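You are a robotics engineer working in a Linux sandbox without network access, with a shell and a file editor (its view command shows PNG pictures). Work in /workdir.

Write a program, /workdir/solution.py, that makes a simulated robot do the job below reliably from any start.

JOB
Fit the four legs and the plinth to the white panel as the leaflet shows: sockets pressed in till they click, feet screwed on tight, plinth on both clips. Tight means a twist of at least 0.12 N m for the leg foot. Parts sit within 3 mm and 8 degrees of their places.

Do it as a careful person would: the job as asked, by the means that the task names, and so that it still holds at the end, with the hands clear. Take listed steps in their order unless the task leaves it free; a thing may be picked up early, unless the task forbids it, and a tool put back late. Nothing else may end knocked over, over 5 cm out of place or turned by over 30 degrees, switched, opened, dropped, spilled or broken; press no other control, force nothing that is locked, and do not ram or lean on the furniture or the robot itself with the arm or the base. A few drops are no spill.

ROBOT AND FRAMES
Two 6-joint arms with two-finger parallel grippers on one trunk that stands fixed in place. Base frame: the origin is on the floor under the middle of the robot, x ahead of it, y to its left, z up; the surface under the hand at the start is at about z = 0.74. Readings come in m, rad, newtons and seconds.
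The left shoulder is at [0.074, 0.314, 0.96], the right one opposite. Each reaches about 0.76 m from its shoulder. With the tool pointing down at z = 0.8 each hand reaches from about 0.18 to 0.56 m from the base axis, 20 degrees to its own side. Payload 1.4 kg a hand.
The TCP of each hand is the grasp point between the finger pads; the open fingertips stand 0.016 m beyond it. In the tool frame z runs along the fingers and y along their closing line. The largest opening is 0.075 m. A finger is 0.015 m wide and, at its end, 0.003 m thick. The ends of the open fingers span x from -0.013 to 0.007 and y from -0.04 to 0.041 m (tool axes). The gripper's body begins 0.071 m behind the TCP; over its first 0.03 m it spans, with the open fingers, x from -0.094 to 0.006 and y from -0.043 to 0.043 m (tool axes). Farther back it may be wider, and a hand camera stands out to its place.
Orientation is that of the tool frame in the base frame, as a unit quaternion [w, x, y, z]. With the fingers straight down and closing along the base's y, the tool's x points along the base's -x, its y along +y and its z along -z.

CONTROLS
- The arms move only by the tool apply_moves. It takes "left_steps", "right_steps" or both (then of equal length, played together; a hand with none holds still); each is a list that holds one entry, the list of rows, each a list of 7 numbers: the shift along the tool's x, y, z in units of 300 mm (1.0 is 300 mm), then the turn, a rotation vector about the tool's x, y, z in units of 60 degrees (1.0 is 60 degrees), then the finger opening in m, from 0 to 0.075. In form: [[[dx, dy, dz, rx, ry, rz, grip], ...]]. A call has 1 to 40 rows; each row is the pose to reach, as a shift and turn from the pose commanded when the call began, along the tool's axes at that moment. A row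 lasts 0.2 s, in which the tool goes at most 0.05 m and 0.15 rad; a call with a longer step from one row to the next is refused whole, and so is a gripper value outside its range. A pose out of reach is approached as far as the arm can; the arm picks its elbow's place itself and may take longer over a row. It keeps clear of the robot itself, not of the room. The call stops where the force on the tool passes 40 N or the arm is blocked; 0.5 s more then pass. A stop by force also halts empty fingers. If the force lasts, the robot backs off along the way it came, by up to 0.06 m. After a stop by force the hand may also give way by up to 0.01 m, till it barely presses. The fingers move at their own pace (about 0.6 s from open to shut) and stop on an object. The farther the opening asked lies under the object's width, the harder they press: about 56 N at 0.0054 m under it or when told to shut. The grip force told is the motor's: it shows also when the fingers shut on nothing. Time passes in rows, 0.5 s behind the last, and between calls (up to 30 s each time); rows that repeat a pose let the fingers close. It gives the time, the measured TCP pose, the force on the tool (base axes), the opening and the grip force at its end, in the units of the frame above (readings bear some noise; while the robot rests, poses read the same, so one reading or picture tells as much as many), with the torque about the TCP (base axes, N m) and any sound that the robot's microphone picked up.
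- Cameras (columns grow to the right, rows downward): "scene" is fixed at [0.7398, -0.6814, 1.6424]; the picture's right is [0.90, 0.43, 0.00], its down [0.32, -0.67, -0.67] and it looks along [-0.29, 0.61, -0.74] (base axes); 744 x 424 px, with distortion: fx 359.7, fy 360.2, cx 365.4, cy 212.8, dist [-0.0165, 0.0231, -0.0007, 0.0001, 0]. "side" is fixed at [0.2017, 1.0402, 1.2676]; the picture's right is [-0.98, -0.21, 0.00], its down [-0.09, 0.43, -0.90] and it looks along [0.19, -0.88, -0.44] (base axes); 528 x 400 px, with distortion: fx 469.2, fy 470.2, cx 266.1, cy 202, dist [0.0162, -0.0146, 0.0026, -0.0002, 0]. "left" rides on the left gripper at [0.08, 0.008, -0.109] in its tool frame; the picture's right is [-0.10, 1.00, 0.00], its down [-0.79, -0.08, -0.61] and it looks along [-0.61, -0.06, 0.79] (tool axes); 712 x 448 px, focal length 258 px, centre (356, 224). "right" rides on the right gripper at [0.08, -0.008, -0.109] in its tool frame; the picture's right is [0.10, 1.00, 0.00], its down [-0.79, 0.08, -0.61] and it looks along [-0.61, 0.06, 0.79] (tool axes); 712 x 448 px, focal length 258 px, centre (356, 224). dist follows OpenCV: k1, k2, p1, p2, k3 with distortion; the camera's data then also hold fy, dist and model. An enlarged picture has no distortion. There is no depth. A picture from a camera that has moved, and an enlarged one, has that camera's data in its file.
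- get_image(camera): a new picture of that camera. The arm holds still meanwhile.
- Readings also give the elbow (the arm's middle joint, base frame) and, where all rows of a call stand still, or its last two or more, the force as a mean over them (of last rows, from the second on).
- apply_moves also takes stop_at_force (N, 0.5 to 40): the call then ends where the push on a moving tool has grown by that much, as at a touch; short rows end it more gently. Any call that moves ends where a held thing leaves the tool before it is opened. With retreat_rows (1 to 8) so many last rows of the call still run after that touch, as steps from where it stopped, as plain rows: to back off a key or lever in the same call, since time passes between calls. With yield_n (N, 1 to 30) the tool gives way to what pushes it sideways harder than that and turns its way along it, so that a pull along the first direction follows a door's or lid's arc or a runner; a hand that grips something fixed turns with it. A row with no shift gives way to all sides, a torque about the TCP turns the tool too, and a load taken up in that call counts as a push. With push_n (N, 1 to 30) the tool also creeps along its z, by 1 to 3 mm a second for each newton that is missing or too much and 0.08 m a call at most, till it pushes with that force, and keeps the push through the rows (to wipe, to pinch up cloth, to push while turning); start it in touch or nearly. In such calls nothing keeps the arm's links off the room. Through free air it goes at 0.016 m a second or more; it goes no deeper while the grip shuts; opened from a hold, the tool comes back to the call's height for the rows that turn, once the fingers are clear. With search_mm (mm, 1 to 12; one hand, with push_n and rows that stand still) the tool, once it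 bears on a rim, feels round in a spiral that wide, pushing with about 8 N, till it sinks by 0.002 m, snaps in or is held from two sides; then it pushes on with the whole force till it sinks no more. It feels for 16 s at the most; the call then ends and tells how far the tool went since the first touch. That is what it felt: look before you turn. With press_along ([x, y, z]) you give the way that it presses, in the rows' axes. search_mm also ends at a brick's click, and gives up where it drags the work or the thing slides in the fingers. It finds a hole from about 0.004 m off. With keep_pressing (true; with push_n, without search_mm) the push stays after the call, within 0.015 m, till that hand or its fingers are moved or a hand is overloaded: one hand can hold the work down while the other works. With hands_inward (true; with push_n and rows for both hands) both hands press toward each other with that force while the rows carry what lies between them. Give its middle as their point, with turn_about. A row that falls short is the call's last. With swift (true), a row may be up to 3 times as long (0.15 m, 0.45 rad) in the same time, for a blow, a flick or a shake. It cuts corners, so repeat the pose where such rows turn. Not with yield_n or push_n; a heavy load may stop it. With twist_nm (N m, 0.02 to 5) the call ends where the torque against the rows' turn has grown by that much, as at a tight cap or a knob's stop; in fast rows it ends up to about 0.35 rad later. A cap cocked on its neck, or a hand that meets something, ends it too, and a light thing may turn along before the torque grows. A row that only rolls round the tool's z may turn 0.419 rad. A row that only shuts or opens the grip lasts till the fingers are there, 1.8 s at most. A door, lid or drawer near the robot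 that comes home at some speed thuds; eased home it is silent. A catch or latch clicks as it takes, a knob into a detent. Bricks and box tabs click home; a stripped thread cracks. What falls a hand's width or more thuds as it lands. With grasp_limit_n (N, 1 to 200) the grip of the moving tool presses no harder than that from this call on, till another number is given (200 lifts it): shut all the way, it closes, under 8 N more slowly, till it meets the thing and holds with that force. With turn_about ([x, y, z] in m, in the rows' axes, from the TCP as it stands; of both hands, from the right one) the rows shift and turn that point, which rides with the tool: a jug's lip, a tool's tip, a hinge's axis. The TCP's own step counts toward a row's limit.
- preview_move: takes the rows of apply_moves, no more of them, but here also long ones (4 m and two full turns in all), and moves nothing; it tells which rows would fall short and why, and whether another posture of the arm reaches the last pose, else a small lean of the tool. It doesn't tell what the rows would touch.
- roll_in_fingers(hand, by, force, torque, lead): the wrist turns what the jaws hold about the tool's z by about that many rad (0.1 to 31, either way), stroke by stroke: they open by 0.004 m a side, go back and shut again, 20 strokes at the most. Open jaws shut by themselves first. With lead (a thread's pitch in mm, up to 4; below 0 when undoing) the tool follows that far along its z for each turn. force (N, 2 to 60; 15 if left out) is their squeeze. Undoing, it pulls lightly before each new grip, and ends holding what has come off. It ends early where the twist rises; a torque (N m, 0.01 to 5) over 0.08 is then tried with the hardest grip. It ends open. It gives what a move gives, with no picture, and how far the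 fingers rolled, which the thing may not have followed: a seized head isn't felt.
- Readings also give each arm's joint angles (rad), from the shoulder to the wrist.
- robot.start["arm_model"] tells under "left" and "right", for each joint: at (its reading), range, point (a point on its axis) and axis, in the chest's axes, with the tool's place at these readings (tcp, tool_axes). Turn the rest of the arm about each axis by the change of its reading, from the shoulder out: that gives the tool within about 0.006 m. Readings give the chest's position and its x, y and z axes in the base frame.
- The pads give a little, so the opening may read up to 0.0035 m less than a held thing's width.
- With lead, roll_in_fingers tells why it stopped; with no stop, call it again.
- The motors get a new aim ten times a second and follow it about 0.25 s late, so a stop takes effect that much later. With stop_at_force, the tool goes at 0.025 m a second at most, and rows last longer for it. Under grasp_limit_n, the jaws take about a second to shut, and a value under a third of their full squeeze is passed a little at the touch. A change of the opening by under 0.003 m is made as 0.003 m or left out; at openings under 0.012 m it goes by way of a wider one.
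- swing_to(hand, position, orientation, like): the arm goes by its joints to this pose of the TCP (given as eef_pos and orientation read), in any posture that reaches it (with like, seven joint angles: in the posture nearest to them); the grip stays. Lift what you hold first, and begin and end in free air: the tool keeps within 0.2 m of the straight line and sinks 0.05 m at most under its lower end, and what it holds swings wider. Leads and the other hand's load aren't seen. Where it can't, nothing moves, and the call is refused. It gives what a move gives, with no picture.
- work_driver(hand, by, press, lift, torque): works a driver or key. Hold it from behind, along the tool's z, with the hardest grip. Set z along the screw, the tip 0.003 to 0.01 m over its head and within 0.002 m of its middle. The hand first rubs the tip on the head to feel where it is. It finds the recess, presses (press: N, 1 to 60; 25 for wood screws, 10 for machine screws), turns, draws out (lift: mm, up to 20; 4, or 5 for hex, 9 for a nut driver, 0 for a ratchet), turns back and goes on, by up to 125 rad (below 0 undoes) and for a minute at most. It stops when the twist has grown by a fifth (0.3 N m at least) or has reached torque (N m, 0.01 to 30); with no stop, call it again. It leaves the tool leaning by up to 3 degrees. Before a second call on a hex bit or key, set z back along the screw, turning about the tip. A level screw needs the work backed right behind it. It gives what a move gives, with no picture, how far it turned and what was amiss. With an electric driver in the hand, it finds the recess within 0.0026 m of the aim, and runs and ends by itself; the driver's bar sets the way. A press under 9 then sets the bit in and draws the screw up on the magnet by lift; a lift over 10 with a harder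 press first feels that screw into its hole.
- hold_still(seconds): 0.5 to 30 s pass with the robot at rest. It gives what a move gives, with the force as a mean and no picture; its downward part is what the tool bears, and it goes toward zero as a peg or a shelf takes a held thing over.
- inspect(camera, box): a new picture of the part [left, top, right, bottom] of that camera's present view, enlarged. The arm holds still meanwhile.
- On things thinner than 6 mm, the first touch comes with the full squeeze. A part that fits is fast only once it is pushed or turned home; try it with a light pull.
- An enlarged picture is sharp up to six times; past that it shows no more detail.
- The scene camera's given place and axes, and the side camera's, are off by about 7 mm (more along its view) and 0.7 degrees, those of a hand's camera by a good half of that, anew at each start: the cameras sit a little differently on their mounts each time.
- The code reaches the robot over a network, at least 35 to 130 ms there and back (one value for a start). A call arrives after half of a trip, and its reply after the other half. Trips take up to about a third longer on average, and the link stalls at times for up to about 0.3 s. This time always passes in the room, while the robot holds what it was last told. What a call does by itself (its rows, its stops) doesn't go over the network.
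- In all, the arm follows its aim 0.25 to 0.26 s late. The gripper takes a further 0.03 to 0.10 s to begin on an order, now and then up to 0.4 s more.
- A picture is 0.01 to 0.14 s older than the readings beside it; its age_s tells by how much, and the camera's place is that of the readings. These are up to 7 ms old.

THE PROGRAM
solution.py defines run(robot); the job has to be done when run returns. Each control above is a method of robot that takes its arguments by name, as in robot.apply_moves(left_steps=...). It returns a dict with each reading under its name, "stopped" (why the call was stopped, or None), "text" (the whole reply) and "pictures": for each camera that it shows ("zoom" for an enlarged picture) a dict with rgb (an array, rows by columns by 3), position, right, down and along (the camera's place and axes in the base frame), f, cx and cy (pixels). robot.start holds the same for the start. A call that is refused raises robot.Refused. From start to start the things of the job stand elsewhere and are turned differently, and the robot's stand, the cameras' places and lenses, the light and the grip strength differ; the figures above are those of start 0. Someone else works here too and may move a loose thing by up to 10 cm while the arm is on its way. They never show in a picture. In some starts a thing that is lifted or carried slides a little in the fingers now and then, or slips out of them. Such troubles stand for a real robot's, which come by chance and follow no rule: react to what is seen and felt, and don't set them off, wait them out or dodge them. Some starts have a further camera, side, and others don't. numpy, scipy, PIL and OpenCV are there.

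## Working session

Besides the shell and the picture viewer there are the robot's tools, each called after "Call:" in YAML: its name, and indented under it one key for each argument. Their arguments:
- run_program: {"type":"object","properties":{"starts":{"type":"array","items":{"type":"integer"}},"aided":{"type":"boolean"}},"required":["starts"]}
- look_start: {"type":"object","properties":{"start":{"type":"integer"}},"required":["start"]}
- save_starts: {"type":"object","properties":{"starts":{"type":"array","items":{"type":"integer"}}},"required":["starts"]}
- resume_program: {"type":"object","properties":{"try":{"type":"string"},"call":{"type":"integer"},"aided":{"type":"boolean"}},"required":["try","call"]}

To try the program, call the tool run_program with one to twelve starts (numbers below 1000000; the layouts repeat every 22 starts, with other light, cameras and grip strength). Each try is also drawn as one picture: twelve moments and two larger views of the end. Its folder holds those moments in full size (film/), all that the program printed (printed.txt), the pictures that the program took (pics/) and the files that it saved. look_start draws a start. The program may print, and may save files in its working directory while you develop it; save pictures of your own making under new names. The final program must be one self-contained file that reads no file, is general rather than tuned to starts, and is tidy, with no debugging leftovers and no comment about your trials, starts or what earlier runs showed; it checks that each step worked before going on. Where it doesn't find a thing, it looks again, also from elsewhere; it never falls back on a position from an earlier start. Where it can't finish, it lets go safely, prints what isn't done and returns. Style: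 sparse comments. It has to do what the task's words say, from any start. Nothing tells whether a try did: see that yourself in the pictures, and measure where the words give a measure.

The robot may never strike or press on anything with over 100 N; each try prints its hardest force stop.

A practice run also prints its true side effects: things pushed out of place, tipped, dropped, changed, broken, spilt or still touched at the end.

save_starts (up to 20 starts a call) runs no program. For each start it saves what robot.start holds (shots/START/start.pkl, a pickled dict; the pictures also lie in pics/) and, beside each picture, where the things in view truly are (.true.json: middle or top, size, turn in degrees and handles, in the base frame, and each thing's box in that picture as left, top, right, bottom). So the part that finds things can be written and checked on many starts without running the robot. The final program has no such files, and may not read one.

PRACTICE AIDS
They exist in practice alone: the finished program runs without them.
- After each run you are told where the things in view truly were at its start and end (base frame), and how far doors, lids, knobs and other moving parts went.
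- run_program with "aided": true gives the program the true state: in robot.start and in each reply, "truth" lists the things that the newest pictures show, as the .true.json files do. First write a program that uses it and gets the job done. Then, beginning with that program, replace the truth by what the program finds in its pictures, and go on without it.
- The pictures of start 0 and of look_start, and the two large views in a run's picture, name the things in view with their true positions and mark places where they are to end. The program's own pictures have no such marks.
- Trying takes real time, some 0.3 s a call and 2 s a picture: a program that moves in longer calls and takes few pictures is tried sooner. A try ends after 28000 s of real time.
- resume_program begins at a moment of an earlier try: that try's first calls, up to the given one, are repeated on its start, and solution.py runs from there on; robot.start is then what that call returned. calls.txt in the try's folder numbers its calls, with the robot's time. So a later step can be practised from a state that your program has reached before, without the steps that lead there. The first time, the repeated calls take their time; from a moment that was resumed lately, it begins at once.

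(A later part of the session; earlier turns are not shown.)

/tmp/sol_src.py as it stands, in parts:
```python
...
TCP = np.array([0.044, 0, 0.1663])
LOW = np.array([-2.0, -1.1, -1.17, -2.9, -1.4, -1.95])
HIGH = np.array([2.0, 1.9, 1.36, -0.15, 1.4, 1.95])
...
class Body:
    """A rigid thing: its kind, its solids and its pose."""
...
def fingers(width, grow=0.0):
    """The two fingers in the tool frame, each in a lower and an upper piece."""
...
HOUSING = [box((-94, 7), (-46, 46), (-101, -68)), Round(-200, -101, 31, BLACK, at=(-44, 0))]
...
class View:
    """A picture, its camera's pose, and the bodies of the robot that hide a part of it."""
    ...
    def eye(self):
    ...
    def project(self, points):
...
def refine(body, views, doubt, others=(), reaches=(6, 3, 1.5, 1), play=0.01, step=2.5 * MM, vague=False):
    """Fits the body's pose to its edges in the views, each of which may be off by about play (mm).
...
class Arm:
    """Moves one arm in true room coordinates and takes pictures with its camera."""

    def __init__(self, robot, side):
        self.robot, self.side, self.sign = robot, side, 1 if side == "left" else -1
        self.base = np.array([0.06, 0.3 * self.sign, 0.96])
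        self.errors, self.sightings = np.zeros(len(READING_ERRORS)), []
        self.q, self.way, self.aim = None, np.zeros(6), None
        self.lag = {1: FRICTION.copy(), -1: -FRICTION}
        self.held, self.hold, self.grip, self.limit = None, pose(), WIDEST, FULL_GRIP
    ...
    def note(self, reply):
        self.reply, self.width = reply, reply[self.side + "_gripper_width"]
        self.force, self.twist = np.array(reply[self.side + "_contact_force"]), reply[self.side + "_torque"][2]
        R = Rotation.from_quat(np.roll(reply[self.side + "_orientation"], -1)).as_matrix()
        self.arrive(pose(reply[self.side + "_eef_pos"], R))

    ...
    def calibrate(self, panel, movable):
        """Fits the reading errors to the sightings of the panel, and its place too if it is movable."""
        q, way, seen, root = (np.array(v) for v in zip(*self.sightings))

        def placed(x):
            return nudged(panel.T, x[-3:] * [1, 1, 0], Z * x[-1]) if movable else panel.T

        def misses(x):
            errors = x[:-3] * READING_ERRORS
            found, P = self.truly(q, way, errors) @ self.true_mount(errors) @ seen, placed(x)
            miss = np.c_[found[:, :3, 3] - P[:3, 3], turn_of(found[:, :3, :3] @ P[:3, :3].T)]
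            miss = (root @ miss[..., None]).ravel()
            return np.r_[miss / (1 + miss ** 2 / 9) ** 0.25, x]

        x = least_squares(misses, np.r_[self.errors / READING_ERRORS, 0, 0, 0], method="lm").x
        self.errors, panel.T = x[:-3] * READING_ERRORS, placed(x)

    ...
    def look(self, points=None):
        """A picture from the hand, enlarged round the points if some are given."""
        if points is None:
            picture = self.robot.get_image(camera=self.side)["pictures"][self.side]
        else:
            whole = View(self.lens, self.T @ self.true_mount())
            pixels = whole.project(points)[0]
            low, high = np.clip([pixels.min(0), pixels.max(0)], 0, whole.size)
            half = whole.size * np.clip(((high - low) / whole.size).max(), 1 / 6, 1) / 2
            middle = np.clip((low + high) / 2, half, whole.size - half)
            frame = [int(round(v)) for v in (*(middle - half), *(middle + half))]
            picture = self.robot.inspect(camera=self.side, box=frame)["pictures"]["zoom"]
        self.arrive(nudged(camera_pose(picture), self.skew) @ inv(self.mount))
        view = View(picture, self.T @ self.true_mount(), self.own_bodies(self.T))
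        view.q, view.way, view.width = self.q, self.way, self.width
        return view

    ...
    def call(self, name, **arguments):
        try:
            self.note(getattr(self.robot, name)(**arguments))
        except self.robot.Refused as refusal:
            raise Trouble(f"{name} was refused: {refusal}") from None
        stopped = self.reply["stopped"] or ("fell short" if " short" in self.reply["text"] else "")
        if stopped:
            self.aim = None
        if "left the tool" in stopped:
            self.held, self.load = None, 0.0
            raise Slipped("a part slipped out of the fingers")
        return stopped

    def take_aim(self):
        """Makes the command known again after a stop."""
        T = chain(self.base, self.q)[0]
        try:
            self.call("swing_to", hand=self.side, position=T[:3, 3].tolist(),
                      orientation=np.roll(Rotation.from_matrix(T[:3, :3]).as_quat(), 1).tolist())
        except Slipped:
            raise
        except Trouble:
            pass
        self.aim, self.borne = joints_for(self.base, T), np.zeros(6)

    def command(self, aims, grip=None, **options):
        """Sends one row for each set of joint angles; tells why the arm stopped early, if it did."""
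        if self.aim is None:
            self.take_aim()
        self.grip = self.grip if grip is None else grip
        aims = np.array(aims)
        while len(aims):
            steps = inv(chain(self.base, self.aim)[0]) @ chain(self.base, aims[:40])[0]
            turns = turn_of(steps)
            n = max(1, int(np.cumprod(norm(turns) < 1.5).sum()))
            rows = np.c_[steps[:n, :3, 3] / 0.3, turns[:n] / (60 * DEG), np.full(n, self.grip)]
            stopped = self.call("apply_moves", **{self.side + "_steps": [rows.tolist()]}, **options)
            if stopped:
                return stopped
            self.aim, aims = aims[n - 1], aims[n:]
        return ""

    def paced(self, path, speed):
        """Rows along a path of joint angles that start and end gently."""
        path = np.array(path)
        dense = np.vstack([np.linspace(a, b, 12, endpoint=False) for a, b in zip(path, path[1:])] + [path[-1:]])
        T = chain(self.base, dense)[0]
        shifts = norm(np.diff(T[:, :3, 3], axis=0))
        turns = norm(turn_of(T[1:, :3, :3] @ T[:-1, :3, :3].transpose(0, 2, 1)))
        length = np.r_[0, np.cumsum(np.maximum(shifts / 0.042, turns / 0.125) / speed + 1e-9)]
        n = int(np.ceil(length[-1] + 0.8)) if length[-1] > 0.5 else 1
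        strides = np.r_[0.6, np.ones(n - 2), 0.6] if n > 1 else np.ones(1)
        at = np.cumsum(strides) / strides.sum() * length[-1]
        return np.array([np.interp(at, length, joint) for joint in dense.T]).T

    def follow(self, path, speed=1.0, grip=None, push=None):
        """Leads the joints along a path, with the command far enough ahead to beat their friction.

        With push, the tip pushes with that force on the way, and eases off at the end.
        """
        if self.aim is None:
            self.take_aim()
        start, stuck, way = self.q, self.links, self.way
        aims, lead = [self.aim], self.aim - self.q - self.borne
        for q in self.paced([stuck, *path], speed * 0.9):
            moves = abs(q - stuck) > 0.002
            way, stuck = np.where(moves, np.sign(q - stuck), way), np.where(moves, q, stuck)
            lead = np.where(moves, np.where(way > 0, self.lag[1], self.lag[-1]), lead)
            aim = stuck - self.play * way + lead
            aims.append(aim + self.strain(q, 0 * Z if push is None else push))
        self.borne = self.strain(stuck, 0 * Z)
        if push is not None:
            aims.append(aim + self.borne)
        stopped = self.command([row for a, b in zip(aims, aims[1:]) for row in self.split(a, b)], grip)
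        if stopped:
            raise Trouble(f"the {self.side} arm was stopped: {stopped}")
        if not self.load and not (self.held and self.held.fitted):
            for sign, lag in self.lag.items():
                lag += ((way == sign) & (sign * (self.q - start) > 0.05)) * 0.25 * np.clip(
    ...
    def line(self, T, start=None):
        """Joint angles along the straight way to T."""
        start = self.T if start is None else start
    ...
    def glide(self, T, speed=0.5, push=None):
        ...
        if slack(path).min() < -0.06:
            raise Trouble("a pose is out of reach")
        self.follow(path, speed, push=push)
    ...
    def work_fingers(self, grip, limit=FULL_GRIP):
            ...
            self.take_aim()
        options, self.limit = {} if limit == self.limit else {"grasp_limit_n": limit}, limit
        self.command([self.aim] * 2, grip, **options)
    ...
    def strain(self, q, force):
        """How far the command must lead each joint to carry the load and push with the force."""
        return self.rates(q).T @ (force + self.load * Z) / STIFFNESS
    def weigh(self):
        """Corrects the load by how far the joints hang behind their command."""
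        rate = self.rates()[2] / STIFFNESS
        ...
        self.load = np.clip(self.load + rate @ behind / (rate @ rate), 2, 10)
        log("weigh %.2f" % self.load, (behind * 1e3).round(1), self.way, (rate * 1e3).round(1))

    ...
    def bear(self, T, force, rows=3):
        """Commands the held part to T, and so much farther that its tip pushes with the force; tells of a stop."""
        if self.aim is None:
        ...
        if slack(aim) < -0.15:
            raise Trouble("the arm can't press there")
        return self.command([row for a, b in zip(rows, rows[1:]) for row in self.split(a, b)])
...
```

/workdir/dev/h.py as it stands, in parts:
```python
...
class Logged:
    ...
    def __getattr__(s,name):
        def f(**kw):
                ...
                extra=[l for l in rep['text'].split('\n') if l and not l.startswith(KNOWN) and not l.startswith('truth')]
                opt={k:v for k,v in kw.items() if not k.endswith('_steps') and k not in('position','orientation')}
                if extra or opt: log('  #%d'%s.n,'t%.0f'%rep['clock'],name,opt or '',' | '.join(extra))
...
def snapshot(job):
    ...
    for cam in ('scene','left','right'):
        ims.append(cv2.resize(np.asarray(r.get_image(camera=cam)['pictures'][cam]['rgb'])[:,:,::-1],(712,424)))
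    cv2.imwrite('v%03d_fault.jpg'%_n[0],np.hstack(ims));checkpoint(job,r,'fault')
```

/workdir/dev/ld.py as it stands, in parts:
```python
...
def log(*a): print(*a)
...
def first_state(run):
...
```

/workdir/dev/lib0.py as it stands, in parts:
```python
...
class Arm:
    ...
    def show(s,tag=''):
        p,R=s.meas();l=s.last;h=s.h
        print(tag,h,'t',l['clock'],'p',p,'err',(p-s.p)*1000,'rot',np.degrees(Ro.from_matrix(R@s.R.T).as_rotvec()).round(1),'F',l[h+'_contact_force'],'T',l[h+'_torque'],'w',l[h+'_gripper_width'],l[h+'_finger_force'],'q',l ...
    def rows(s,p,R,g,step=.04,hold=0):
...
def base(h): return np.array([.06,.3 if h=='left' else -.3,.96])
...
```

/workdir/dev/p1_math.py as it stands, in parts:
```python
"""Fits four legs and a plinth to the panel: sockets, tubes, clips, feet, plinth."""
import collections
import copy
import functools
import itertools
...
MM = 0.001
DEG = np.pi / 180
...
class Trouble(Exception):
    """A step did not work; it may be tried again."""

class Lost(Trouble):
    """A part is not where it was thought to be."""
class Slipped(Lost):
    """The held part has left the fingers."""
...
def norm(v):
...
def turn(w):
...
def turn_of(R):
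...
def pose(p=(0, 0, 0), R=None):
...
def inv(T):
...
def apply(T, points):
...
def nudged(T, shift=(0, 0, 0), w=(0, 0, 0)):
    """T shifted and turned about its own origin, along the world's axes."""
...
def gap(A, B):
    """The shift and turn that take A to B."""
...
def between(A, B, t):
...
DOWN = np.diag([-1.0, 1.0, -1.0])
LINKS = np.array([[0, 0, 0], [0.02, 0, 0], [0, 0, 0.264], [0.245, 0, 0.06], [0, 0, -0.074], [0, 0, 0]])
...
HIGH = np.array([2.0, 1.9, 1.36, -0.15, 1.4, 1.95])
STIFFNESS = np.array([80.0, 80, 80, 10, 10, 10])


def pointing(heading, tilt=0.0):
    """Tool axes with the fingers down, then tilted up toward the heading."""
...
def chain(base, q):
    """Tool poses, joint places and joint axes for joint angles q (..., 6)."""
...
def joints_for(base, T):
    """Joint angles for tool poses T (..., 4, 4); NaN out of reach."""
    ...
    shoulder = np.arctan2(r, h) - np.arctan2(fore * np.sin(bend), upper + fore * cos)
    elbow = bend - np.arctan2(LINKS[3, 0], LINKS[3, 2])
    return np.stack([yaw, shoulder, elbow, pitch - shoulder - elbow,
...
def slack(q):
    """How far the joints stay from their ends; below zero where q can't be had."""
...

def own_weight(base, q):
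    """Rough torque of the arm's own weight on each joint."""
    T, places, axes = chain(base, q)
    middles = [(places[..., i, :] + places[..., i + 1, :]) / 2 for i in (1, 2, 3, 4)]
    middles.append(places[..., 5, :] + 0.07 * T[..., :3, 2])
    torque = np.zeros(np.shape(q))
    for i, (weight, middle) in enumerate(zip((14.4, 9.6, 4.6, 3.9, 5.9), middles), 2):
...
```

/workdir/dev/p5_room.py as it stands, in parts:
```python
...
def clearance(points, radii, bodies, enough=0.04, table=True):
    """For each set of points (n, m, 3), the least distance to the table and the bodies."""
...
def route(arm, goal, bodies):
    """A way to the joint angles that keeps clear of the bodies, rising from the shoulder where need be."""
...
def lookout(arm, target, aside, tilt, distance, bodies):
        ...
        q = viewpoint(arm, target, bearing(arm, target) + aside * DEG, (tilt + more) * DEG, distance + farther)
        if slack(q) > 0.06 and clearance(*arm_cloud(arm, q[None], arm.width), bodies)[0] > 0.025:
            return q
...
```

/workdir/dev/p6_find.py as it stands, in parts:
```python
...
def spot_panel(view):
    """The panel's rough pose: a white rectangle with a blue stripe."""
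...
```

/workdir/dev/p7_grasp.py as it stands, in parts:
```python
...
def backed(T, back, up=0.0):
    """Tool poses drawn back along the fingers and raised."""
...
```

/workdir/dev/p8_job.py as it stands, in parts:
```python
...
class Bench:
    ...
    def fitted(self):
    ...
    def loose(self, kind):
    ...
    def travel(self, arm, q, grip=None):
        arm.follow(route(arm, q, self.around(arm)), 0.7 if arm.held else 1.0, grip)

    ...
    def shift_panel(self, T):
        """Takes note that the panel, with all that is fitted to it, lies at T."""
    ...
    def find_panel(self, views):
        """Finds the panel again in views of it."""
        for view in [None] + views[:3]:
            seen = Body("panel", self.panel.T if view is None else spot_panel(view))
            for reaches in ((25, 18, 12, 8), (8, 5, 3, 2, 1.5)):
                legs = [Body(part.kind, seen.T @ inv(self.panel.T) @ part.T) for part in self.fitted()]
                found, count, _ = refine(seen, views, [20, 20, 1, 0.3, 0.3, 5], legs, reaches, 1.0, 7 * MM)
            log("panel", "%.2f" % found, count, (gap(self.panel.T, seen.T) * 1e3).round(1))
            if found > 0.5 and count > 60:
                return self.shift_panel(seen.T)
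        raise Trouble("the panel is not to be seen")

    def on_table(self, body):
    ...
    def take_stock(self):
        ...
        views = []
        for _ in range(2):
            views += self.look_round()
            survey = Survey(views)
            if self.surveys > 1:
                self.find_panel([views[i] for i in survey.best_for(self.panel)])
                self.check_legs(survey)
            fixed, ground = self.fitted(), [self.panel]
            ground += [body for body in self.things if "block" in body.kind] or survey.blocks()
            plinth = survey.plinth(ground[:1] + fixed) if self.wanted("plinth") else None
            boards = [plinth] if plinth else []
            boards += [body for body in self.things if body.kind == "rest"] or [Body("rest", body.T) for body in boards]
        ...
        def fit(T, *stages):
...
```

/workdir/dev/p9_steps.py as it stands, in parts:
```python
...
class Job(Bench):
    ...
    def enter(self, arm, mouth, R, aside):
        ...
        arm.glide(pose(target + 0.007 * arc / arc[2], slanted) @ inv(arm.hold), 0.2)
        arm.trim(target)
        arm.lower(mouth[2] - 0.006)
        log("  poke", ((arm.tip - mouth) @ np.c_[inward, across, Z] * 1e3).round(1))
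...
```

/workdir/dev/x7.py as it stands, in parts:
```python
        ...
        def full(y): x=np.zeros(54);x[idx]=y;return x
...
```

```bash
cd /workdir/dev; mkdir -p old1; cp p*.py h.py ld.py old1/; grep -n 'own_weight\|\.way\b\|\.play\b\|\.errors\|truly(\|\.rates(\|\.links\|sightings\|LOW\[2\]' p5*.py p6*.py p7*.py p8*.py p9*.py | cut -c1-170
cat > p4_arm.py <<'E'


# ---------------------------------------------------------------- one arm

# For each joint: the lead that beats its friction, its play (rad), and the flex that the readings miss (rad per N m).
FRICTION = np.array([3, 13, 13, 8, 8, 7]) * 1e-3
PLAY = np.array([2.4, 1.2, 0.6, 0.3, 0.8, 0.7]) * 1e-3
FLEX = np.array([0, 1, 1.5, 6.5, 22, 0]) * 1e-3
# Spread of the other reading errors: joint zeros, shift of the tool, tilt of the shoulder, camera shift and turn.
READING_ERRORS = np.array([20, 20, 20, 60, 50, 50, 30, 30, 10, 6, 8, 4, 4, 4, 10, 10, 10]) * 1e-3
SHOULDER_TILT = -0.02
WIDEST, FULL_GRIP = 0.075, 200


def camera_pose(picture):
    axes = np.array([picture["right"], picture["down"], picture["along"]]).T
    return pose(picture["position"], Rotation.from_matrix(axes).as_matrix())


class Arm:
    """Moves one arm in true room coordinates and takes pictures with its camera."""

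    def __init__(self, robot, side):
        self.robot, self.side, self.sign = robot, side, 1 if side == "left" else -1
        self.base = np.array([0.06, 0.3 * self.sign, 0.96])
        self.errors, self.sightings = np.zeros(len(READING_ERRORS)), []
        self.q, self.way, self.aim, self.urge = None, np.zeros(6), None, np.zeros(6)
        self.lag = {1: FRICTION.copy(), -1: -FRICTION}
        self.held, self.hold, self.grip, self.limit = None, pose(), WIDEST, FULL_GRIP
        self.span, self.way_out, self.load, self.borne = 0.0, (), 0.0, np.zeros(6)
        self.note(robot.start)
        self.lens = robot.get_image(camera=side)["pictures"][side]
        camera, tool = camera_pose(self.lens), chain(self.base, self.q)[0]
        self.mount = pose([0.08, 0.008 * self.sign, -0.1095], (inv(tool) @ camera)[:3, :3])
        self.skew = (tool @ self.mount)[:3, 3] - camera[:3, 3]

    def note(self, reply):
        self.reply, self.width = reply, reply[self.side + "_gripper_width"]
        self.force, self.twist = np.array(reply[self.side + "_contact_force"]), reply[self.side + "_torque"][2]
        R = Rotation.from_quat(np.roll(reply[self.side + "_orientation"], -1)).as_matrix()
        q = np.delete(reply[self.side + "_joint angles"], 2) - np.array([0, 0, 1, 1, 1, 0]) * np.pi / 2
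        self.arrive(q * [-self.sign, 1, 1, 1, self.sign, self.sign], pose(reply[self.side + "_eef_pos"], R), 0.4, 0.8)

    def arrive(self, q, T, q_spread, turn_spread):
        """Takes note of the joint angles that best agree with q and the tool pose T (spreads in mrad)."""
        tool, places, axes = chain(self.base, q)
        weights = q_spread / np.repeat([0.1, turn_spread], 3)
        J = weights[:, None] * jacobian(tool, places, axes)
        q = q + np.linalg.solve(J.T @ J + np.eye(6), J.T @ (weights * gap(tool, T)))
        if self.q is not None:
            self.way = np.clip(self.way + (q - self.q) / PLAY, -1, 1)
        self.q = q

    # The true hand differs from the readings; a few pictures of the panel tell how.

    def shoulder(self, errors):
        return pose(self.base, turn([errors[9], errors[10] + SHOULDER_TILT, 0]))

    def misread(self, q, errors):
        """What the readings q miss: by zeros and flex, and by the shift of the tool, which grows as the elbow straightens."""
        frames = chain(0 * Z, q)
        J = jacobian(*frames)
        shift = np.broadcast_to(np.r_[errors[6:9], 0, 0, 0], q.shape)[..., None]
        shift = J.swapaxes(-1, -2) @ np.linalg.solve(J @ J.swapaxes(-1, -2) + 1e-4 * np.eye(6), shift)
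        return errors[:6] + FLEX * own_weight(*frames), shift[..., 0]

    def frames(self, q, errors=None):
        """The true tool poses, joint places and joint axes."""
        errors = self.errors if errors is None else errors
        (T, places, axes), shoulder = chain(0 * Z, q + sum(self.misread(q, errors))), self.shoulder(errors)
        return shoulder @ T, apply(shoulder, places), axes @ shoulder[:3, :3].T

    def truly(self, q, errors=None):
        return self.frames(q, errors)[0]

    def joints(self, T):
        """The readings at which the tool truly is at the poses T; NaN out of reach."""
        every = joints_for(0 * Z, inv(self.shoulder(self.errors)) @ T).reshape(-1, 6)
        near = slack(every) > -0.4
        q = goal = every[near]
        for _ in range(3):
            plain, shift = self.misread(q, self.errors)
            wanted, k = (goal - plain)[:, 2] - STRAIGHT, shift[:, 2] * (q[:, 2] - STRAIGHT)
            bend = (wanted + np.sqrt(np.maximum(wanted ** 2 - 4 * k, 0))) / 2
            q = goal - plain - shift + np.outer(shift[:, 2] - k / np.maximum(bend, 0.05), FOLDING)
        every[near], every[~near] = np.where((wanted ** 2 > 4 * k)[:, None], q, np.nan), np.nan
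        return every.reshape(T.shape[:-2] + (6,))

    def bend(self, q):
        """How far the elbow is from the end of the arm's true reach."""
        bend, shift = q[..., 2] - STRAIGHT, self.errors[6] * np.cos(q[..., 0]) + self.errors[7] * np.sin(q[..., 0])
        return bend - abs(shift) / 0.129 / np.maximum(bend, 0.05)

    def true_mount(self, errors=None):
        errors = self.errors if errors is None else errors
        return nudged(self.mount, errors[11:14], errors[14:17])

    @property
    def links(self):
        """The joint angles with the play of the gears and the flex under the load."""
        return self.q - PLAY * self.way - FLEX * self.borne / (FLEX + 1 / STIFFNESS)

    @property
    def T(self):
        return self.truly(self.links)

    def calibrate(self, panel, movable):
        """Fits the reading errors to the sightings of the panel, and its place too if it is movable."""
        q, seen, root = (np.array(v) for v in zip(*self.sightings))
        # Straight ahead of the shoulder and near the table, the tool's place is read about right.
        ahead = pose(self.base + [0.24, 0, -0.16], DOWN)
        q = np.vstack([q, joints_for(self.base, ahead)])

        def placed(x):
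            return nudged(panel.T, x[-3:] * [1, 1, 0], Z * x[-1]) if movable else panel.T

        def misses(x):
            errors = x[:-3] * READING_ERRORS
            T, P = self.truly(q, errors), placed(x)
            found = T[:-1] @ self.true_mount(errors) @ seen
            miss = np.c_[found[:, :3, 3] - P[:3, 3], turn_of(found[:, :3, :3] @ P[:3, :3].T)]
            miss = (root @ miss[..., None]).ravel()
            return np.r_[miss / (1 + miss ** 2 / 9) ** 0.25, x, (T[-1] - ahead)[:3, 3] / (2 * MM)]

        x = least_squares(misses, np.r_[self.errors / READING_ERRORS, 0, 0, 0], method="lm").x
        self.errors, panel.T = x[:-3] * READING_ERRORS, placed(x)

    # Pictures.

    def own_bodies(self, T):
        return [Body("hand", T, fingers(self.width, 1.5)), Body("hand", T, HOUSING)]

    def look(self, points=None):
        """A picture from the hand, enlarged round the points if some are given."""
        if points is None:
            picture = self.robot.get_image(camera=self.side)["pictures"][self.side]
        else:
            whole = View(self.lens, self.T @ self.true_mount())
            pixels = whole.project(points)[0]
            low, high = np.clip([pixels.min(0), pixels.max(0)], 0, whole.size)
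            half = whole.size * np.clip(((high - low) / whole.size).max(), 1 / 6, 1) / 2
            middle = np.clip((low + high) / 2, half, whole.size - half)
            frame = [int(round(v)) for v in (*(middle - half), *(middle + half))]
            picture = self.robot.inspect(camera=self.side, box=frame)["pictures"]["zoom"]
        self.arrive(self.q, nudged(camera_pose(picture), self.skew) @ inv(self.mount), 2, 0.2)
        view = View(picture, self.T @ self.true_mount(), self.own_bodies(self.T))
        view.q, view.width = self.links, self.width
        return view

    # Motion.

    def call(self, name, **arguments):
        try:
            self.note(getattr(self.robot, name)(**arguments))
        except self.robot.Refused as refusal:
            raise Refusal(f"{name} was refused: {refusal}") from None
        stopped = self.reply["stopped"] or ("fell short" if " short" in self.reply["text"] else "")
        if stopped:
            self.aim = None
        if "left the tool" in stopped:
            self.held, self.load = None, 0.0
            raise Slipped("a part slipped out of the fingers")
        return stopped

    def take_aim(self):
        """Commands an absolute pose, so that the rows that follow start from a known one."""
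        aim = self.q + self.borne if self.aim is None else self.aim
        T = chain(self.base, aim)[0]
        with contextlib.suppress(Refusal):
            self.call("swing_to", hand=self.side, position=T[:3, 3].tolist(), like=self.reply[self.side + "_joint angles"],
                      orientation=np.roll(Rotation.from_matrix(T[:3, :3]).as_quat(), 1).tolist())
        self.aim = aim

    def command(self, aims, grip=None, **options):
        """Sends one row for each set of joint angles; tells why the arm stopped early, if it did."""
        if self.aim is None:
            self.take_aim()
        self.grip = self.grip if grip is None else grip
        aims = np.array(aims)
        for step in np.diff([self.aim, *aims], axis=0):
            self.urge = np.where(abs(step) > 0.0005, np.sign(step), self.urge)
        while len(aims):
            steps = inv(chain(self.base, self.aim)[0]) @ chain(self.base, aims[:40])[0]
            turns = turn_of(steps)
            n = max(1, int(np.cumprod(norm(turns) < 1.5).sum()))
            rows = np.c_[steps[:n, :3, 3] / 0.3, turns[:n] / (60 * DEG), np.full(n, self.grip)]
            stopped = self.call("apply_moves", **{self.side + "_steps": [rows.tolist()]}, **options)
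            if stopped:
                return stopped
            self.aim, aims = aims[n - 1], aims[n:]
        return ""

    def paced(self, path, speed):
        """Rows along a path of joint angles that start and end gently."""
        path = np.array(path)
        dense = np.vstack([np.linspace(a, b, 12, endpoint=False) for a, b in zip(path, path[1:])] + [path[-1:]])
        T = chain(self.base, dense)[0]
        shifts = norm(np.diff(T[:, :3, 3], axis=0))
        turns = norm(turn_of(T[1:, :3, :3] @ T[:-1, :3, :3].transpose(0, 2, 1)))
        length = np.r_[0, np.cumsum(np.maximum(shifts / 0.042, turns / 0.125) / speed + 1e-9)]
        n = int(np.ceil(length[-1] + 0.8)) if length[-1] > 0.5 else 1
        strides = np.r_[0.6, np.ones(n - 2), 0.6] if n > 1 else np.ones(1)
        at = np.cumsum(strides) / strides.sum() * length[-1]
        return np.array([np.interp(at, length, joint) for joint in dense.T]).T

    def friction(self, way):
        """How far the command leads joints that move this way."""
        return np.where(way > 0, self.lag[1], self.lag[-1]) + 0.1 * abs(self.borne) * way

    def follow(self, path, speed=1.0, grip=None, push=None):
        """Leads the joints along a path, with the command far enough ahead to beat their friction.

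        With push, the tip pushes with that force on the way, and eases off at the end.
        """
        if self.aim is None:
            self.take_aim()
        start, stuck, way = self.q, self.links, self.way
        aims, lead = [self.aim], self.aim - stuck - PLAY * way - self.borne
        for q in self.paced([stuck, *path], speed * 0.9):
            moves = abs(q - stuck) > 0.002
            way, stuck = np.where(moves, np.sign(q - stuck), way), np.where(moves, q, stuck)
            lead = np.where(moves, self.friction(way), lead)
            aim = stuck + PLAY * way + lead
            aims.append(aim + self.strain(q, 0 * Z if push is None else push))
        self.borne = self.strain(stuck, 0 * Z)
        if push is not None:
            aims.append(aim + self.borne)
        self.send(aims[1:], grip)
        if not self.load and not (self.held and self.held.fitted):
            for sign, lag in self.lag.items():
                lag += ((way == sign) & (sign * (self.q - start) > 0.05)) * 0.2 * np.clip(
                    self.aim - self.q - lag, -0.008, 0.008)

    def split(self, aims):
        """Rows from the present command through the aims, short enough to be accepted."""
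        rows = []
        for a, b in zip([self.aim, *aims], aims):
            step = gap(*chain(self.base, [a, b])[0])
            rows += list(np.linspace(a, b, int(max(norm(step[:3]) / 0.047, norm(step[3:]) / 0.135)) + 2)[1:])
        return rows

    def send(self, aims, grip=None):
        if stopped := self.command(self.split(aims), grip):
            raise Trouble(f"the {self.side} arm was stopped: {stopped}")

    def line(self, T, start=None):
        """Joint angles along the straight way to T."""
        start = self.T if start is None else start
        n = int(norm(gap(start, T) * np.repeat([1, 0.2], 3)) / 0.02) + 1
        return self.joints(np.array([between(start, T, (i + 1) / n) for i in range(n)]))

    def glide(self, T, speed=0.5, push=None):
        path = self.line(T)
        if slack(path).min() < -0.06:
            raise Trouble("a pose is out of reach")
        self.follow(path, speed, push=push)

    def inch(self, step):
        """Moves the joints by small steps; for those that turn back, the command first crosses most of the friction."""
        if self.aim is None:
            self.take_aim()
        way = np.sign(step) * (abs(step) > 0.0012)
        across = np.where(way == self.urge, 0.05, 0.7) * (self.friction(way) - self.friction(-way))
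        self.send(np.linspace(self.aim, self.aim + step * abs(way) + across + PLAY * (way - self.way) * abs(way), 3)[1:])

    def correct(self, T, within, tries=3):
        """Takes out what friction has left of the way to T, till the miss along each of its axes is within bounds."""
        for _ in range(tries):
            miss, step = gap(self.T, T), self.joints(T) - self.links
            log("  correct", (miss * 1e3).round(1), (step * 1e3).round(1))
            if (abs(miss[:3] @ T[:3, :3]) < within).all() and norm(miss[3:]) < 8 * np.max(within) or not abs(step).max() < 0.15:
                break
            self.inch(step)

    def work_fingers(self, grip, limit=FULL_GRIP):
        if self.aim is None:
            self.take_aim()
        options, self.limit = {} if limit == self.limit else {"grasp_limit_n": limit}, limit
        self.command([self.aim] * 2, grip, **options)

    # Fine work with the end of the held part.

    @property
    def tip(self):
        return (self.T @ self.hold)[:3, 3]

    def rates(self, q=None):
        """How the tip shifts and turns with each joint."""
        T, places, axes = self.frames(self.q if q is None else q)
        return jacobian(T @ self.hold, places, axes)

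    def strain(self, q, force):
        """How far the command must lead each joint to carry the load and push with the force."""
        J = self.rates(q)[:3]
        return force @ J / STIFFNESS + self.load * J[2] * (FLEX + 1 / STIFFNESS)

    def weigh(self):
        """Corrects the load by how far the joints hang behind their command."""
        rate = self.rates()[2] / STIFFNESS
        behind = self.aim - self.q - self.friction(self.urge)
        self.load = np.clip(rate @ behind / (rate @ rate), 2, 10)
        self.borne = self.strain(self.q, 0 * Z)
        log("weigh %.2f" % self.load, ((behind - rate * self.load) * 1e3).round(1), self.urge)

    def unload(self):
        """Hands the load over to what the part stands on."""
        borne, self.load, self.borne = self.borne, 0.0, np.zeros(6)
        self.send(np.linspace(self.aim, self.aim - borne, 5)[1:])

    def trim(self, T, axes=()):
        """Turns the joints whose steps are the finest, till the shoulder alone would lower the tip onto T.

        The held part is also set straight about the given axes of T.
        """
        rows = block_diag(np.eye(3), 0.1 * T[:3, list(axes)].T)
        free = [1, 3, 4, 0, 5][:len(rows)]
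        for _ in range(7):
            J, miss, step = rows @ self.rates(), rows @ gap(self.T @ self.hold, T), np.zeros(6)
            left = miss - J[:, 1] * miss[2] / J[2, 1]
            log("trim", left * 1e3, miss[2] * 1e3)
            if norm(left) < (0.5 + 0.15 * len(axes)) * MM:
                break
            step[free] = np.linalg.solve(J[:, free], miss)
            self.inch(np.clip(step, -0.05, 0.05) * (np.arange(6) != 1))

    def lower(self, level, pushes=0):
        """Brings the tip to the level by the shoulder alone; each of the pushes adds about a newton if it stays short."""
        shoulder = np.eye(6)[1] / self.rates()[2, 1]
        self.follow([self.links + shoulder * (level - self.tip[2])], 0.2)
        for _ in range(pushes):
            if self.tip[2] > level + 0.003:
                self.inch(-0.003 * shoulder)

    def bear(self, T, force, rows=3):
        """Commands the held part to T, and so much farther that its tip pushes with the force; tells of a stop."""
        if self.aim is None:
            self.take_aim()
        goal = self.joints(T @ inv(self.hold))
        lead = self.strain(self.q, force)
        step = goal - self.links + lead - self.strain(self.q, 0 * Z)
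        aim = goal + PLAY * self.way + lead + (abs(step) > 0.002) * self.friction(np.sign(step)) * [1, 1, 1, 0.5, 0.5, 0.5]
        if slack(aim) < -0.15:
            raise Trouble("the arm can't press there")
        self.borne = self.strain(self.q, 0 * Z)
        return self.command(self.split(np.linspace(self.aim, aim, rows + 1)[1:]))

    def ease(self):
        """Stops pushing."""
        if self.aim is not None:
            self.command(self.split(np.linspace(self.aim, self.links + PLAY * self.way + self.borne, 4)[1:]))

    def heard(self, sound):
        return any(line.startswith("heard") and sound in line for line in self.reply["text"].splitlines())
E
python3 - <<'E'
import re
p='p1_math.py';s=open(p).read()
s=s.replace('import collections\n','import collections\nimport contextlib\n')
s=s.replace('''class Lost(Trouble):''','''class Refusal(Trouble):
    """The robot did not accept a call."""


class Lost(Trouble):''')
s=s.replace('''STIFFNESS = np.array([80.0, 80, 80, 10, 10, 10])
''','''STIFFNESS = np.array([80.0, 80, 80, 10, 10, 10])
# The elbow's angle when it is straight, and how the joints turn as it folds.
STRAIGHT, FOLDING = -np.arctan2(LINKS[3, 0], LINKS[3, 2]), np.array([0, -0.49, 1, -0.51, 0, 0])
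''')
s=s.replace('''def own_weight(base, q):
    """Rough torque of the arm's own weight on each joint."""
    T, places, axes = chain(base, q)
''','''def jacobian(T, places, axes):
    """How T shifts and turns (rows) with each joint (columns)."""
    return np.concatenate([np.cross(axes, T[..., None, :3, 3] - places), axes], -1).swapaxes(-1, -2)


def own_weight(T, places, axes):
    """Rough torque of the arm's own weight on each joint."""
''').replace("torque = np.zeros(np.shape(q))","torque = np.zeros(places.shape[:-1])")
s=s.replace("elbow = bend - np.arctan2(LINKS[3, 0], LINKS[3, 2])","elbow = bend + STRAIGHT")
open(p,'w').write(s)
E
cat tools.py | head -30
```

```text
p5_room.py:16:    T = arm.truly(q)
p5_room.py:17:    _, places, axes = chain(arm.base + arm.errors[18:21], q + arm.errors[:6])
p5_room.py:43:    T = arm.truly(q) @ hold
p5_room.py:50:    return links + [Body("hand", arm.truly(q), fingers(width) + HOUSING + CAMERA_ARM)]
p5_room.py:59:        worth = arm.truly(near)[:, 2, 3] + 0.025 * np.log(np.clip(free, 0, 0.03) + 0.003) + 10 * np.minimum(free, 0)
p5_room.py:88:    tight, spots = room(ends), arm.truly(ends)[:, :3, 3]
p5_room.py:92:        away = norm(arm.truly(q)[:, None, :3, 3] - spots)
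p6_find.py:53:    """Adds the panel, as this view shows it, to the arm's sightings."""
p6_find.py:62:    arm.sightings.append((view.q, view.way, inv(view.T) @ seen.T, np.linalg.cholesky(np.linalg.inv(spread)).T))
p7_grasp.py:66:    able = (spare > 0.03) & (tools[..., 2, 2] < -0.3) & (q[..., 2].min(0) > LOW[2] + reserve)
p8_job.py:82:        views, movable, arm.sightings = [], self.panel is None, []
p8_job.py:88:            known = len(arm.sightings)
p8_job.py:93:                found = view.T @ arm.sightings[0][2]
p8_job.py:102:            T = arm.truly(view.q, view.way)
p9_steps.py:63:        across, arc = np.cross(Z, inward), arm.rates()[:, 1]
p9_steps.py:449:        target, arc = apply(home, [-0.001, np.mean(tabs) + aside * MM, ON_CLIPS]), arm.rates()[:, 1]
import glob,json,pickle,sys,time
import numpy as np,cv2
src=''.join(open(f).read() for f in sorted(glob.glob('/workdir/dev/p[0-9]*.py')))
exec(compile(src,'sol','exec'))
open('/tmp/sol_src.py','w').write(src)
np.set_printoptions(precision=4,suppress=True,linewidth=170)
def load_view(png):
    j=json.load(open(png[:-4]+'.json'));j['rgb']=np.ascontiguousarray(cv2.imread(png)[:,:,::-1])
    return View(j,pose(j['position'],Rotation.from_matrix(np.array([j['right'],j['down'],j['along']]).T).as_matrix()))
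def draw(view,bodies,others=(),scale=1,im=None,gain=1.0,col=(0,255,0)):
    if im is None: im=cv2.resize(np.clip(255*(view.rgb[:,:,::-1]/255.)**(1/gain),0,255).astype('uint8'),None,fx=scale,fy=scale,interpolation=cv2.INTER_CUBIC)
    for b in bodies:
        _,px,_,_=expected_edges(b,view,[o for o in list(bodies)+list(others) if o is not b],1.5*MM,False)
        for u in px: cv2.circle(im,tuple(np.round(((u+.5)*scale-.5)*16).astype(int)),10,col,-1,cv2.LINE_AA,4)
    return im
def grid(ims,cols,out='/tmp/a.png'):
    h=max(i.shape[0] for i in ims);w=max(i.shape[1] for i in ims)
    ims=[cv2.copyMakeBorder(i,0,h-i.shape[0],0,w-i.shape[1],0) for i in ims]
    while len(ims)%cols: ims.append(ims[0]*0)
    cv2.imwrite(out,np.vstack([np.hstack(ims[i:i+cols]) for i in range(0,len(ims),cols)]))

import os
def load_survey(s,run='017'):
    d=pickle.load(open(f'/workdir/runs/{run}_start{s}/survey.pkl','rb'));V={}
    for side in('left','right'):
        V[side]=[View(v,v['T'],[Body('hand',v['tool'],fingers(.075,1.5)),Body('hand',v['tool'],HOUSING)]) for v in d[side]['views']]
    return d,V
def truth(s):
    th={}
    for f in glob.glob(f'/workdir/shots/{s%22}/pics/*.true.json'):
```

```bash
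cd /workdir/dev; python3 - <<'E'
def sub(p,*pairs):
    s=open(p).read()
    for a,b in pairs:
        assert s.count(a)==1,(p,a,s.count(a));s=s.replace(a,b)
    open(p,'w').write(s)
sub('p4_arm.py',("self.held, self.load = None, 0.0\n            raise","self.held, self.load, self.borne = None, 0.0, np.zeros(6)\n            raise"))
sub('p5_room.py',("""    T = arm.truly(q)
    _, places, axes = chain(arm.base + arm.errors[18:21], q + arm.errors[:6])
""","""    T, places, axes = arm.frames(q)
"""),("if slack(q) > 0.06 and clearance(","if slack(q) > 0.06 and arm.bend(q) > 0.3 and clearance("))
sub('p6_find.py',("(view.q, view.way, inv","(view.q, inv"))
sub('p7_grasp.py',("(q[..., 2].min(0) > LOW[2] + reserve)","(arm.bend(q).min(0) > 0.19 + reserve)"))
sub('p8_job.py',("arm.sightings[0][2]","arm.sightings[0][1]"),("arm.truly(view.q, view.way)","arm.truly(view.q)"),
("""        arm.follow(route(arm""","""        arm.take_aim()
        arm.follow(route(arm"""),
("""        for _ in range(2):
            if abs(gap(arm.T, T)[:3] @ T[:3, 1]) > 0.003:
                log("  correct", (gap(backed(T, *approach[0]), arm.T) * 1e3).round(1))
                arm.correct(backed(T, *approach[0]))
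        arm.glide(T, 0.25)
        miss = gap(T, arm.T)
        log("grasp miss", (miss * 1e3).round(1), "open %.3f" % arm.width)
        if norm(miss[:3]) > 0.013:
            raise Trouble(f"the fingers don't get round the {part.kind}")
""","""        arm.correct(backed(T, *approach[0]), [0.007, 0.003, 0.007])
        arm.glide(T, 0.25)
        if norm(gap(T, arm.T)[:3]) > 0.013:
            raise Trouble(f"the fingers don't get round the {part.kind}")
        arm.correct(T, [0.004, 0.003, 0.006], 2)
        log("grasp miss", (gap(T, arm.T) * 1e3).round(1), "open %.3f" % arm.width)
"""),
("""        for view in [None] + views[:3]:
            seen = Body("panel", self.panel.T if view is None else spot_panel(view))
            for reaches in ((25, 18, 12, 8), (8, 5, 3, 2, 1.5)):
                legs = [Body(part.kind, seen.T @ inv(self.panel.T) @ part.T) for part in self.fitted()]
                found, count, _ = refine(seen, views, [20, 20, 1, 0.3, 0.3, 5], legs, reaches, 1.0, 7 * MM)
            log("panel", "%.2f" % found, count, (gap(self.panel.T, seen.T) * 1e3).round(1))
            if found > 0.5 and count > 60:
                return self.shift_panel(seen.T)
        raise Trouble("the panel is not to be seen")
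""","""        fits = [(0.38, None)]
        for view in [None] + views[:3]:
            seen = Body("panel", self.panel.T if view is None else spot_panel(view))
            for reaches in ((25, 18, 12, 8), (8, 5, 3, 2, 1.5)):
                legs = [Body(part.kind, seen.T @ inv(self.panel.T) @ part.T) for part in self.fitted()]
                found, count, _ = refine(seen, views, [20, 20, 1, 0.3, 0.3, 5], legs + self.loose("plinth"), reaches, 1.0, 7 * MM)
            log("panel", "%.2f" % found, count, (gap(self.panel.T, seen.T) * 1e3).round(1))
            fits.append((found * (count > 60), seen.T))
            if fits[-1][0] > 0.6:
                break
        T = max(fits, key=lambda fit: fit[0])[1]
        if T is None:
            raise Trouble("the panel is not to be seen")
        self.shift_panel(T)
"""))
sub('p9_steps.py',("across, arc = np.cross(Z, inward), arm.rates()[:, 1]","across, arc = np.cross(Z, inward), arm.rates()[:3, 1]"),
("        arm.trim(target)\n        arm.lower(mouth[2] - 0.006)","        arm.trim(pose(target))\n        arm.lower(mouth[2] - 0.006)"))
E
cat >> ld.py <<'E'
def convert(B):
    """old state -> new model"""
    if len(B.arms[0].errors)==17: return B
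    P=Body('panel',B.table.copy())
    for a in B.arms:
        a.sightings=[(q-PLAY*w,s,r) for q,w,s,r in a.sightings];a.errors=np.zeros(17);a.urge=a.way.copy();a.calibrate(P,a is B.arms[0])
    change=P.T@inv(B.table)
    for b in {id(b):b for b in B.things+[B.panel]}.values(): b.T=change@b.T
    B.table=P.T;return B
E
cat > /tmp/z1.py <<'E'
exec(open('ld.py').read())
np.set_printoptions(linewidth=220)
rng=np.random.default_rng(0)
for run in ['052_start5','052_start7','052_start11','045_start2']:
    t=time.time();B=convert(first_state(run));print(run,B.panel.T[:2,3],'%.1f s'%(time.time()-t))
    for a in B.arms:
        q=rng.uniform(LOW*[.5,.5,1,1,.8,1],HIGH*[.5,.8,1,1,.8,1],(20000,6));T=a.truly(q);t=time.time();p=a.joints(T);t=time.time()-t
        ok=(a.bend(q)>0.19)&(np.hypot(*(T[:,:2,3]-T[:,:2,:3]@TCP-a.base[:2]).T)>0.12)&(q[:,1]+q[:,2]*.5>-.3);err=abs(p-q).max(1)[ok];perr=norm((a.truly(np.nan_to_num(p))-T)[:,:3,3])[ok]
        print('  ',(a.errors*1e3).round().astype(int),'nan',np.isnan(err).sum(),'of',ok.sum(),'err',np.nanpercentile(err,[50,99,99.9])*1e3,np.percentile(perr[np.isfinite(err)],[99,99.9])*1e3,'%.2f s'%t)
E
python3 /tmp/z1.py
```

```text
052_start5 [0.4621 0.0005] 0.3 s
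   [  6  14   3 -42   1 -22  -8  -3   3   3  -4  -1   2  -2   5   5  -1] nan 65 of 15217 err [0.0006 0.0294 0.1241] [0.0033 0.0094] 0.14 s
   [   9    5    0 -122  -43   -4  -27    4    5    7    1   -2    2    0    2    1   -1] nan 81 of 14141 err [0.0565 1.5667 5.694 ] [0.2005 0.6726] 0.14 s
052_start7 [0.4125 0.0509] 0.4 s
   [  7   6   2 -72   8  27 -16  -2   2  -3   1   2  -1   2   3   1  -1] nan 67 of 14680 err [0.0062 0.2058 0.6374] [0.0256 0.083 ] 0.15 s
   [ 14   5   9  46 -27  35  18   3  -2   4  -3   1   2  -5   1   2  -1] nan 39 of 14930 err [0.01   0.4407 1.4011] [0.0597 0.1848] 0.14 s
052_start11 [0.4583 0.0511] 0.3 s
   [ -1   8  11  12 -33  50   8   8   0  -3  -3   3  -1  -4   4  -1  -1] nan 59 of 15394 err [0.0021 0.1177 0.3397] [0.0171 0.0556] 0.14 s
   [-10  11   4  61   9  54  13   8  -4  -2  -7  -5   1  -1   1  -2   1] nan 22 of 15144 err [0.0058 0.2446 0.8137] [0.0382 0.134 ] 0.14 s
045_start2 [0.4092 0.0026] 0.3 s
   [ 1  2 -4 21 -8 46  5  4 -3 -5  5 -3 -1  5  1 -1 -2] nan 76 of 15567 err [0.0003 0.0123 0.0496] [0.0017 0.0054] 0.14 s
   [-5  3 -8 84 16 -3 18  2 -5  3  4  2  1 -2  1  4  4] nan 33 of 15044 err [0.0095 0.4226 1.149 ] [0.0546 0.1447] 0.15 s
```

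```bash
cd /workdir; ls; ls dev; wc -l dev/p*.py dev/h.py
```

```text
dev
pics
runs
shots
solution.py
start0
L
build.py
e1.py
e10.py
e11.py
e12.py
e13.py
e2.py
e3.py
e4.py
e5.py
e6.py
e7.py
e8.py
e9.py
h.py
lay.py
ld.py
lib0.py
mon.sh
mont.py
old
old1
p1_math.py
p2_shapes.py
p3_vision.py
p4_arm.py
p5_room.py
p6_find.py
p7_grasp.py
p8_job.py
p9_steps.py
plot.py
t_hold.py
t_leg.py
t_lie.py
t_route.py
tools.py
vidx.py
x1.py
x10.py
x11.py
x12.py
x13.py
x14.py
x15.py
x16.py
x17.py
x18.py
x19.py
x2.py
x20.py
x21.py
x22.py
x23.py
x24.py
x25.py
x26.py
x27.py
x28.py
x29.py
x3.py
x30.py
x31.py
x4.py
x5.py
x6.py
x7.py
x8.py
x9.py
   183 dev/p1_math.py
   169 dev/p2_shapes.py
   176 dev/p3_vision.py
   353 dev/p4_arm.py
   121 dev/p5_room.py
   303 dev/p6_find.py
    74 dev/p7_grasp.py
   442 dev/p8_job.py
   616 dev/p9_steps.py
    19 dev/plot.py
    65 dev/h.py
  2521 total
```

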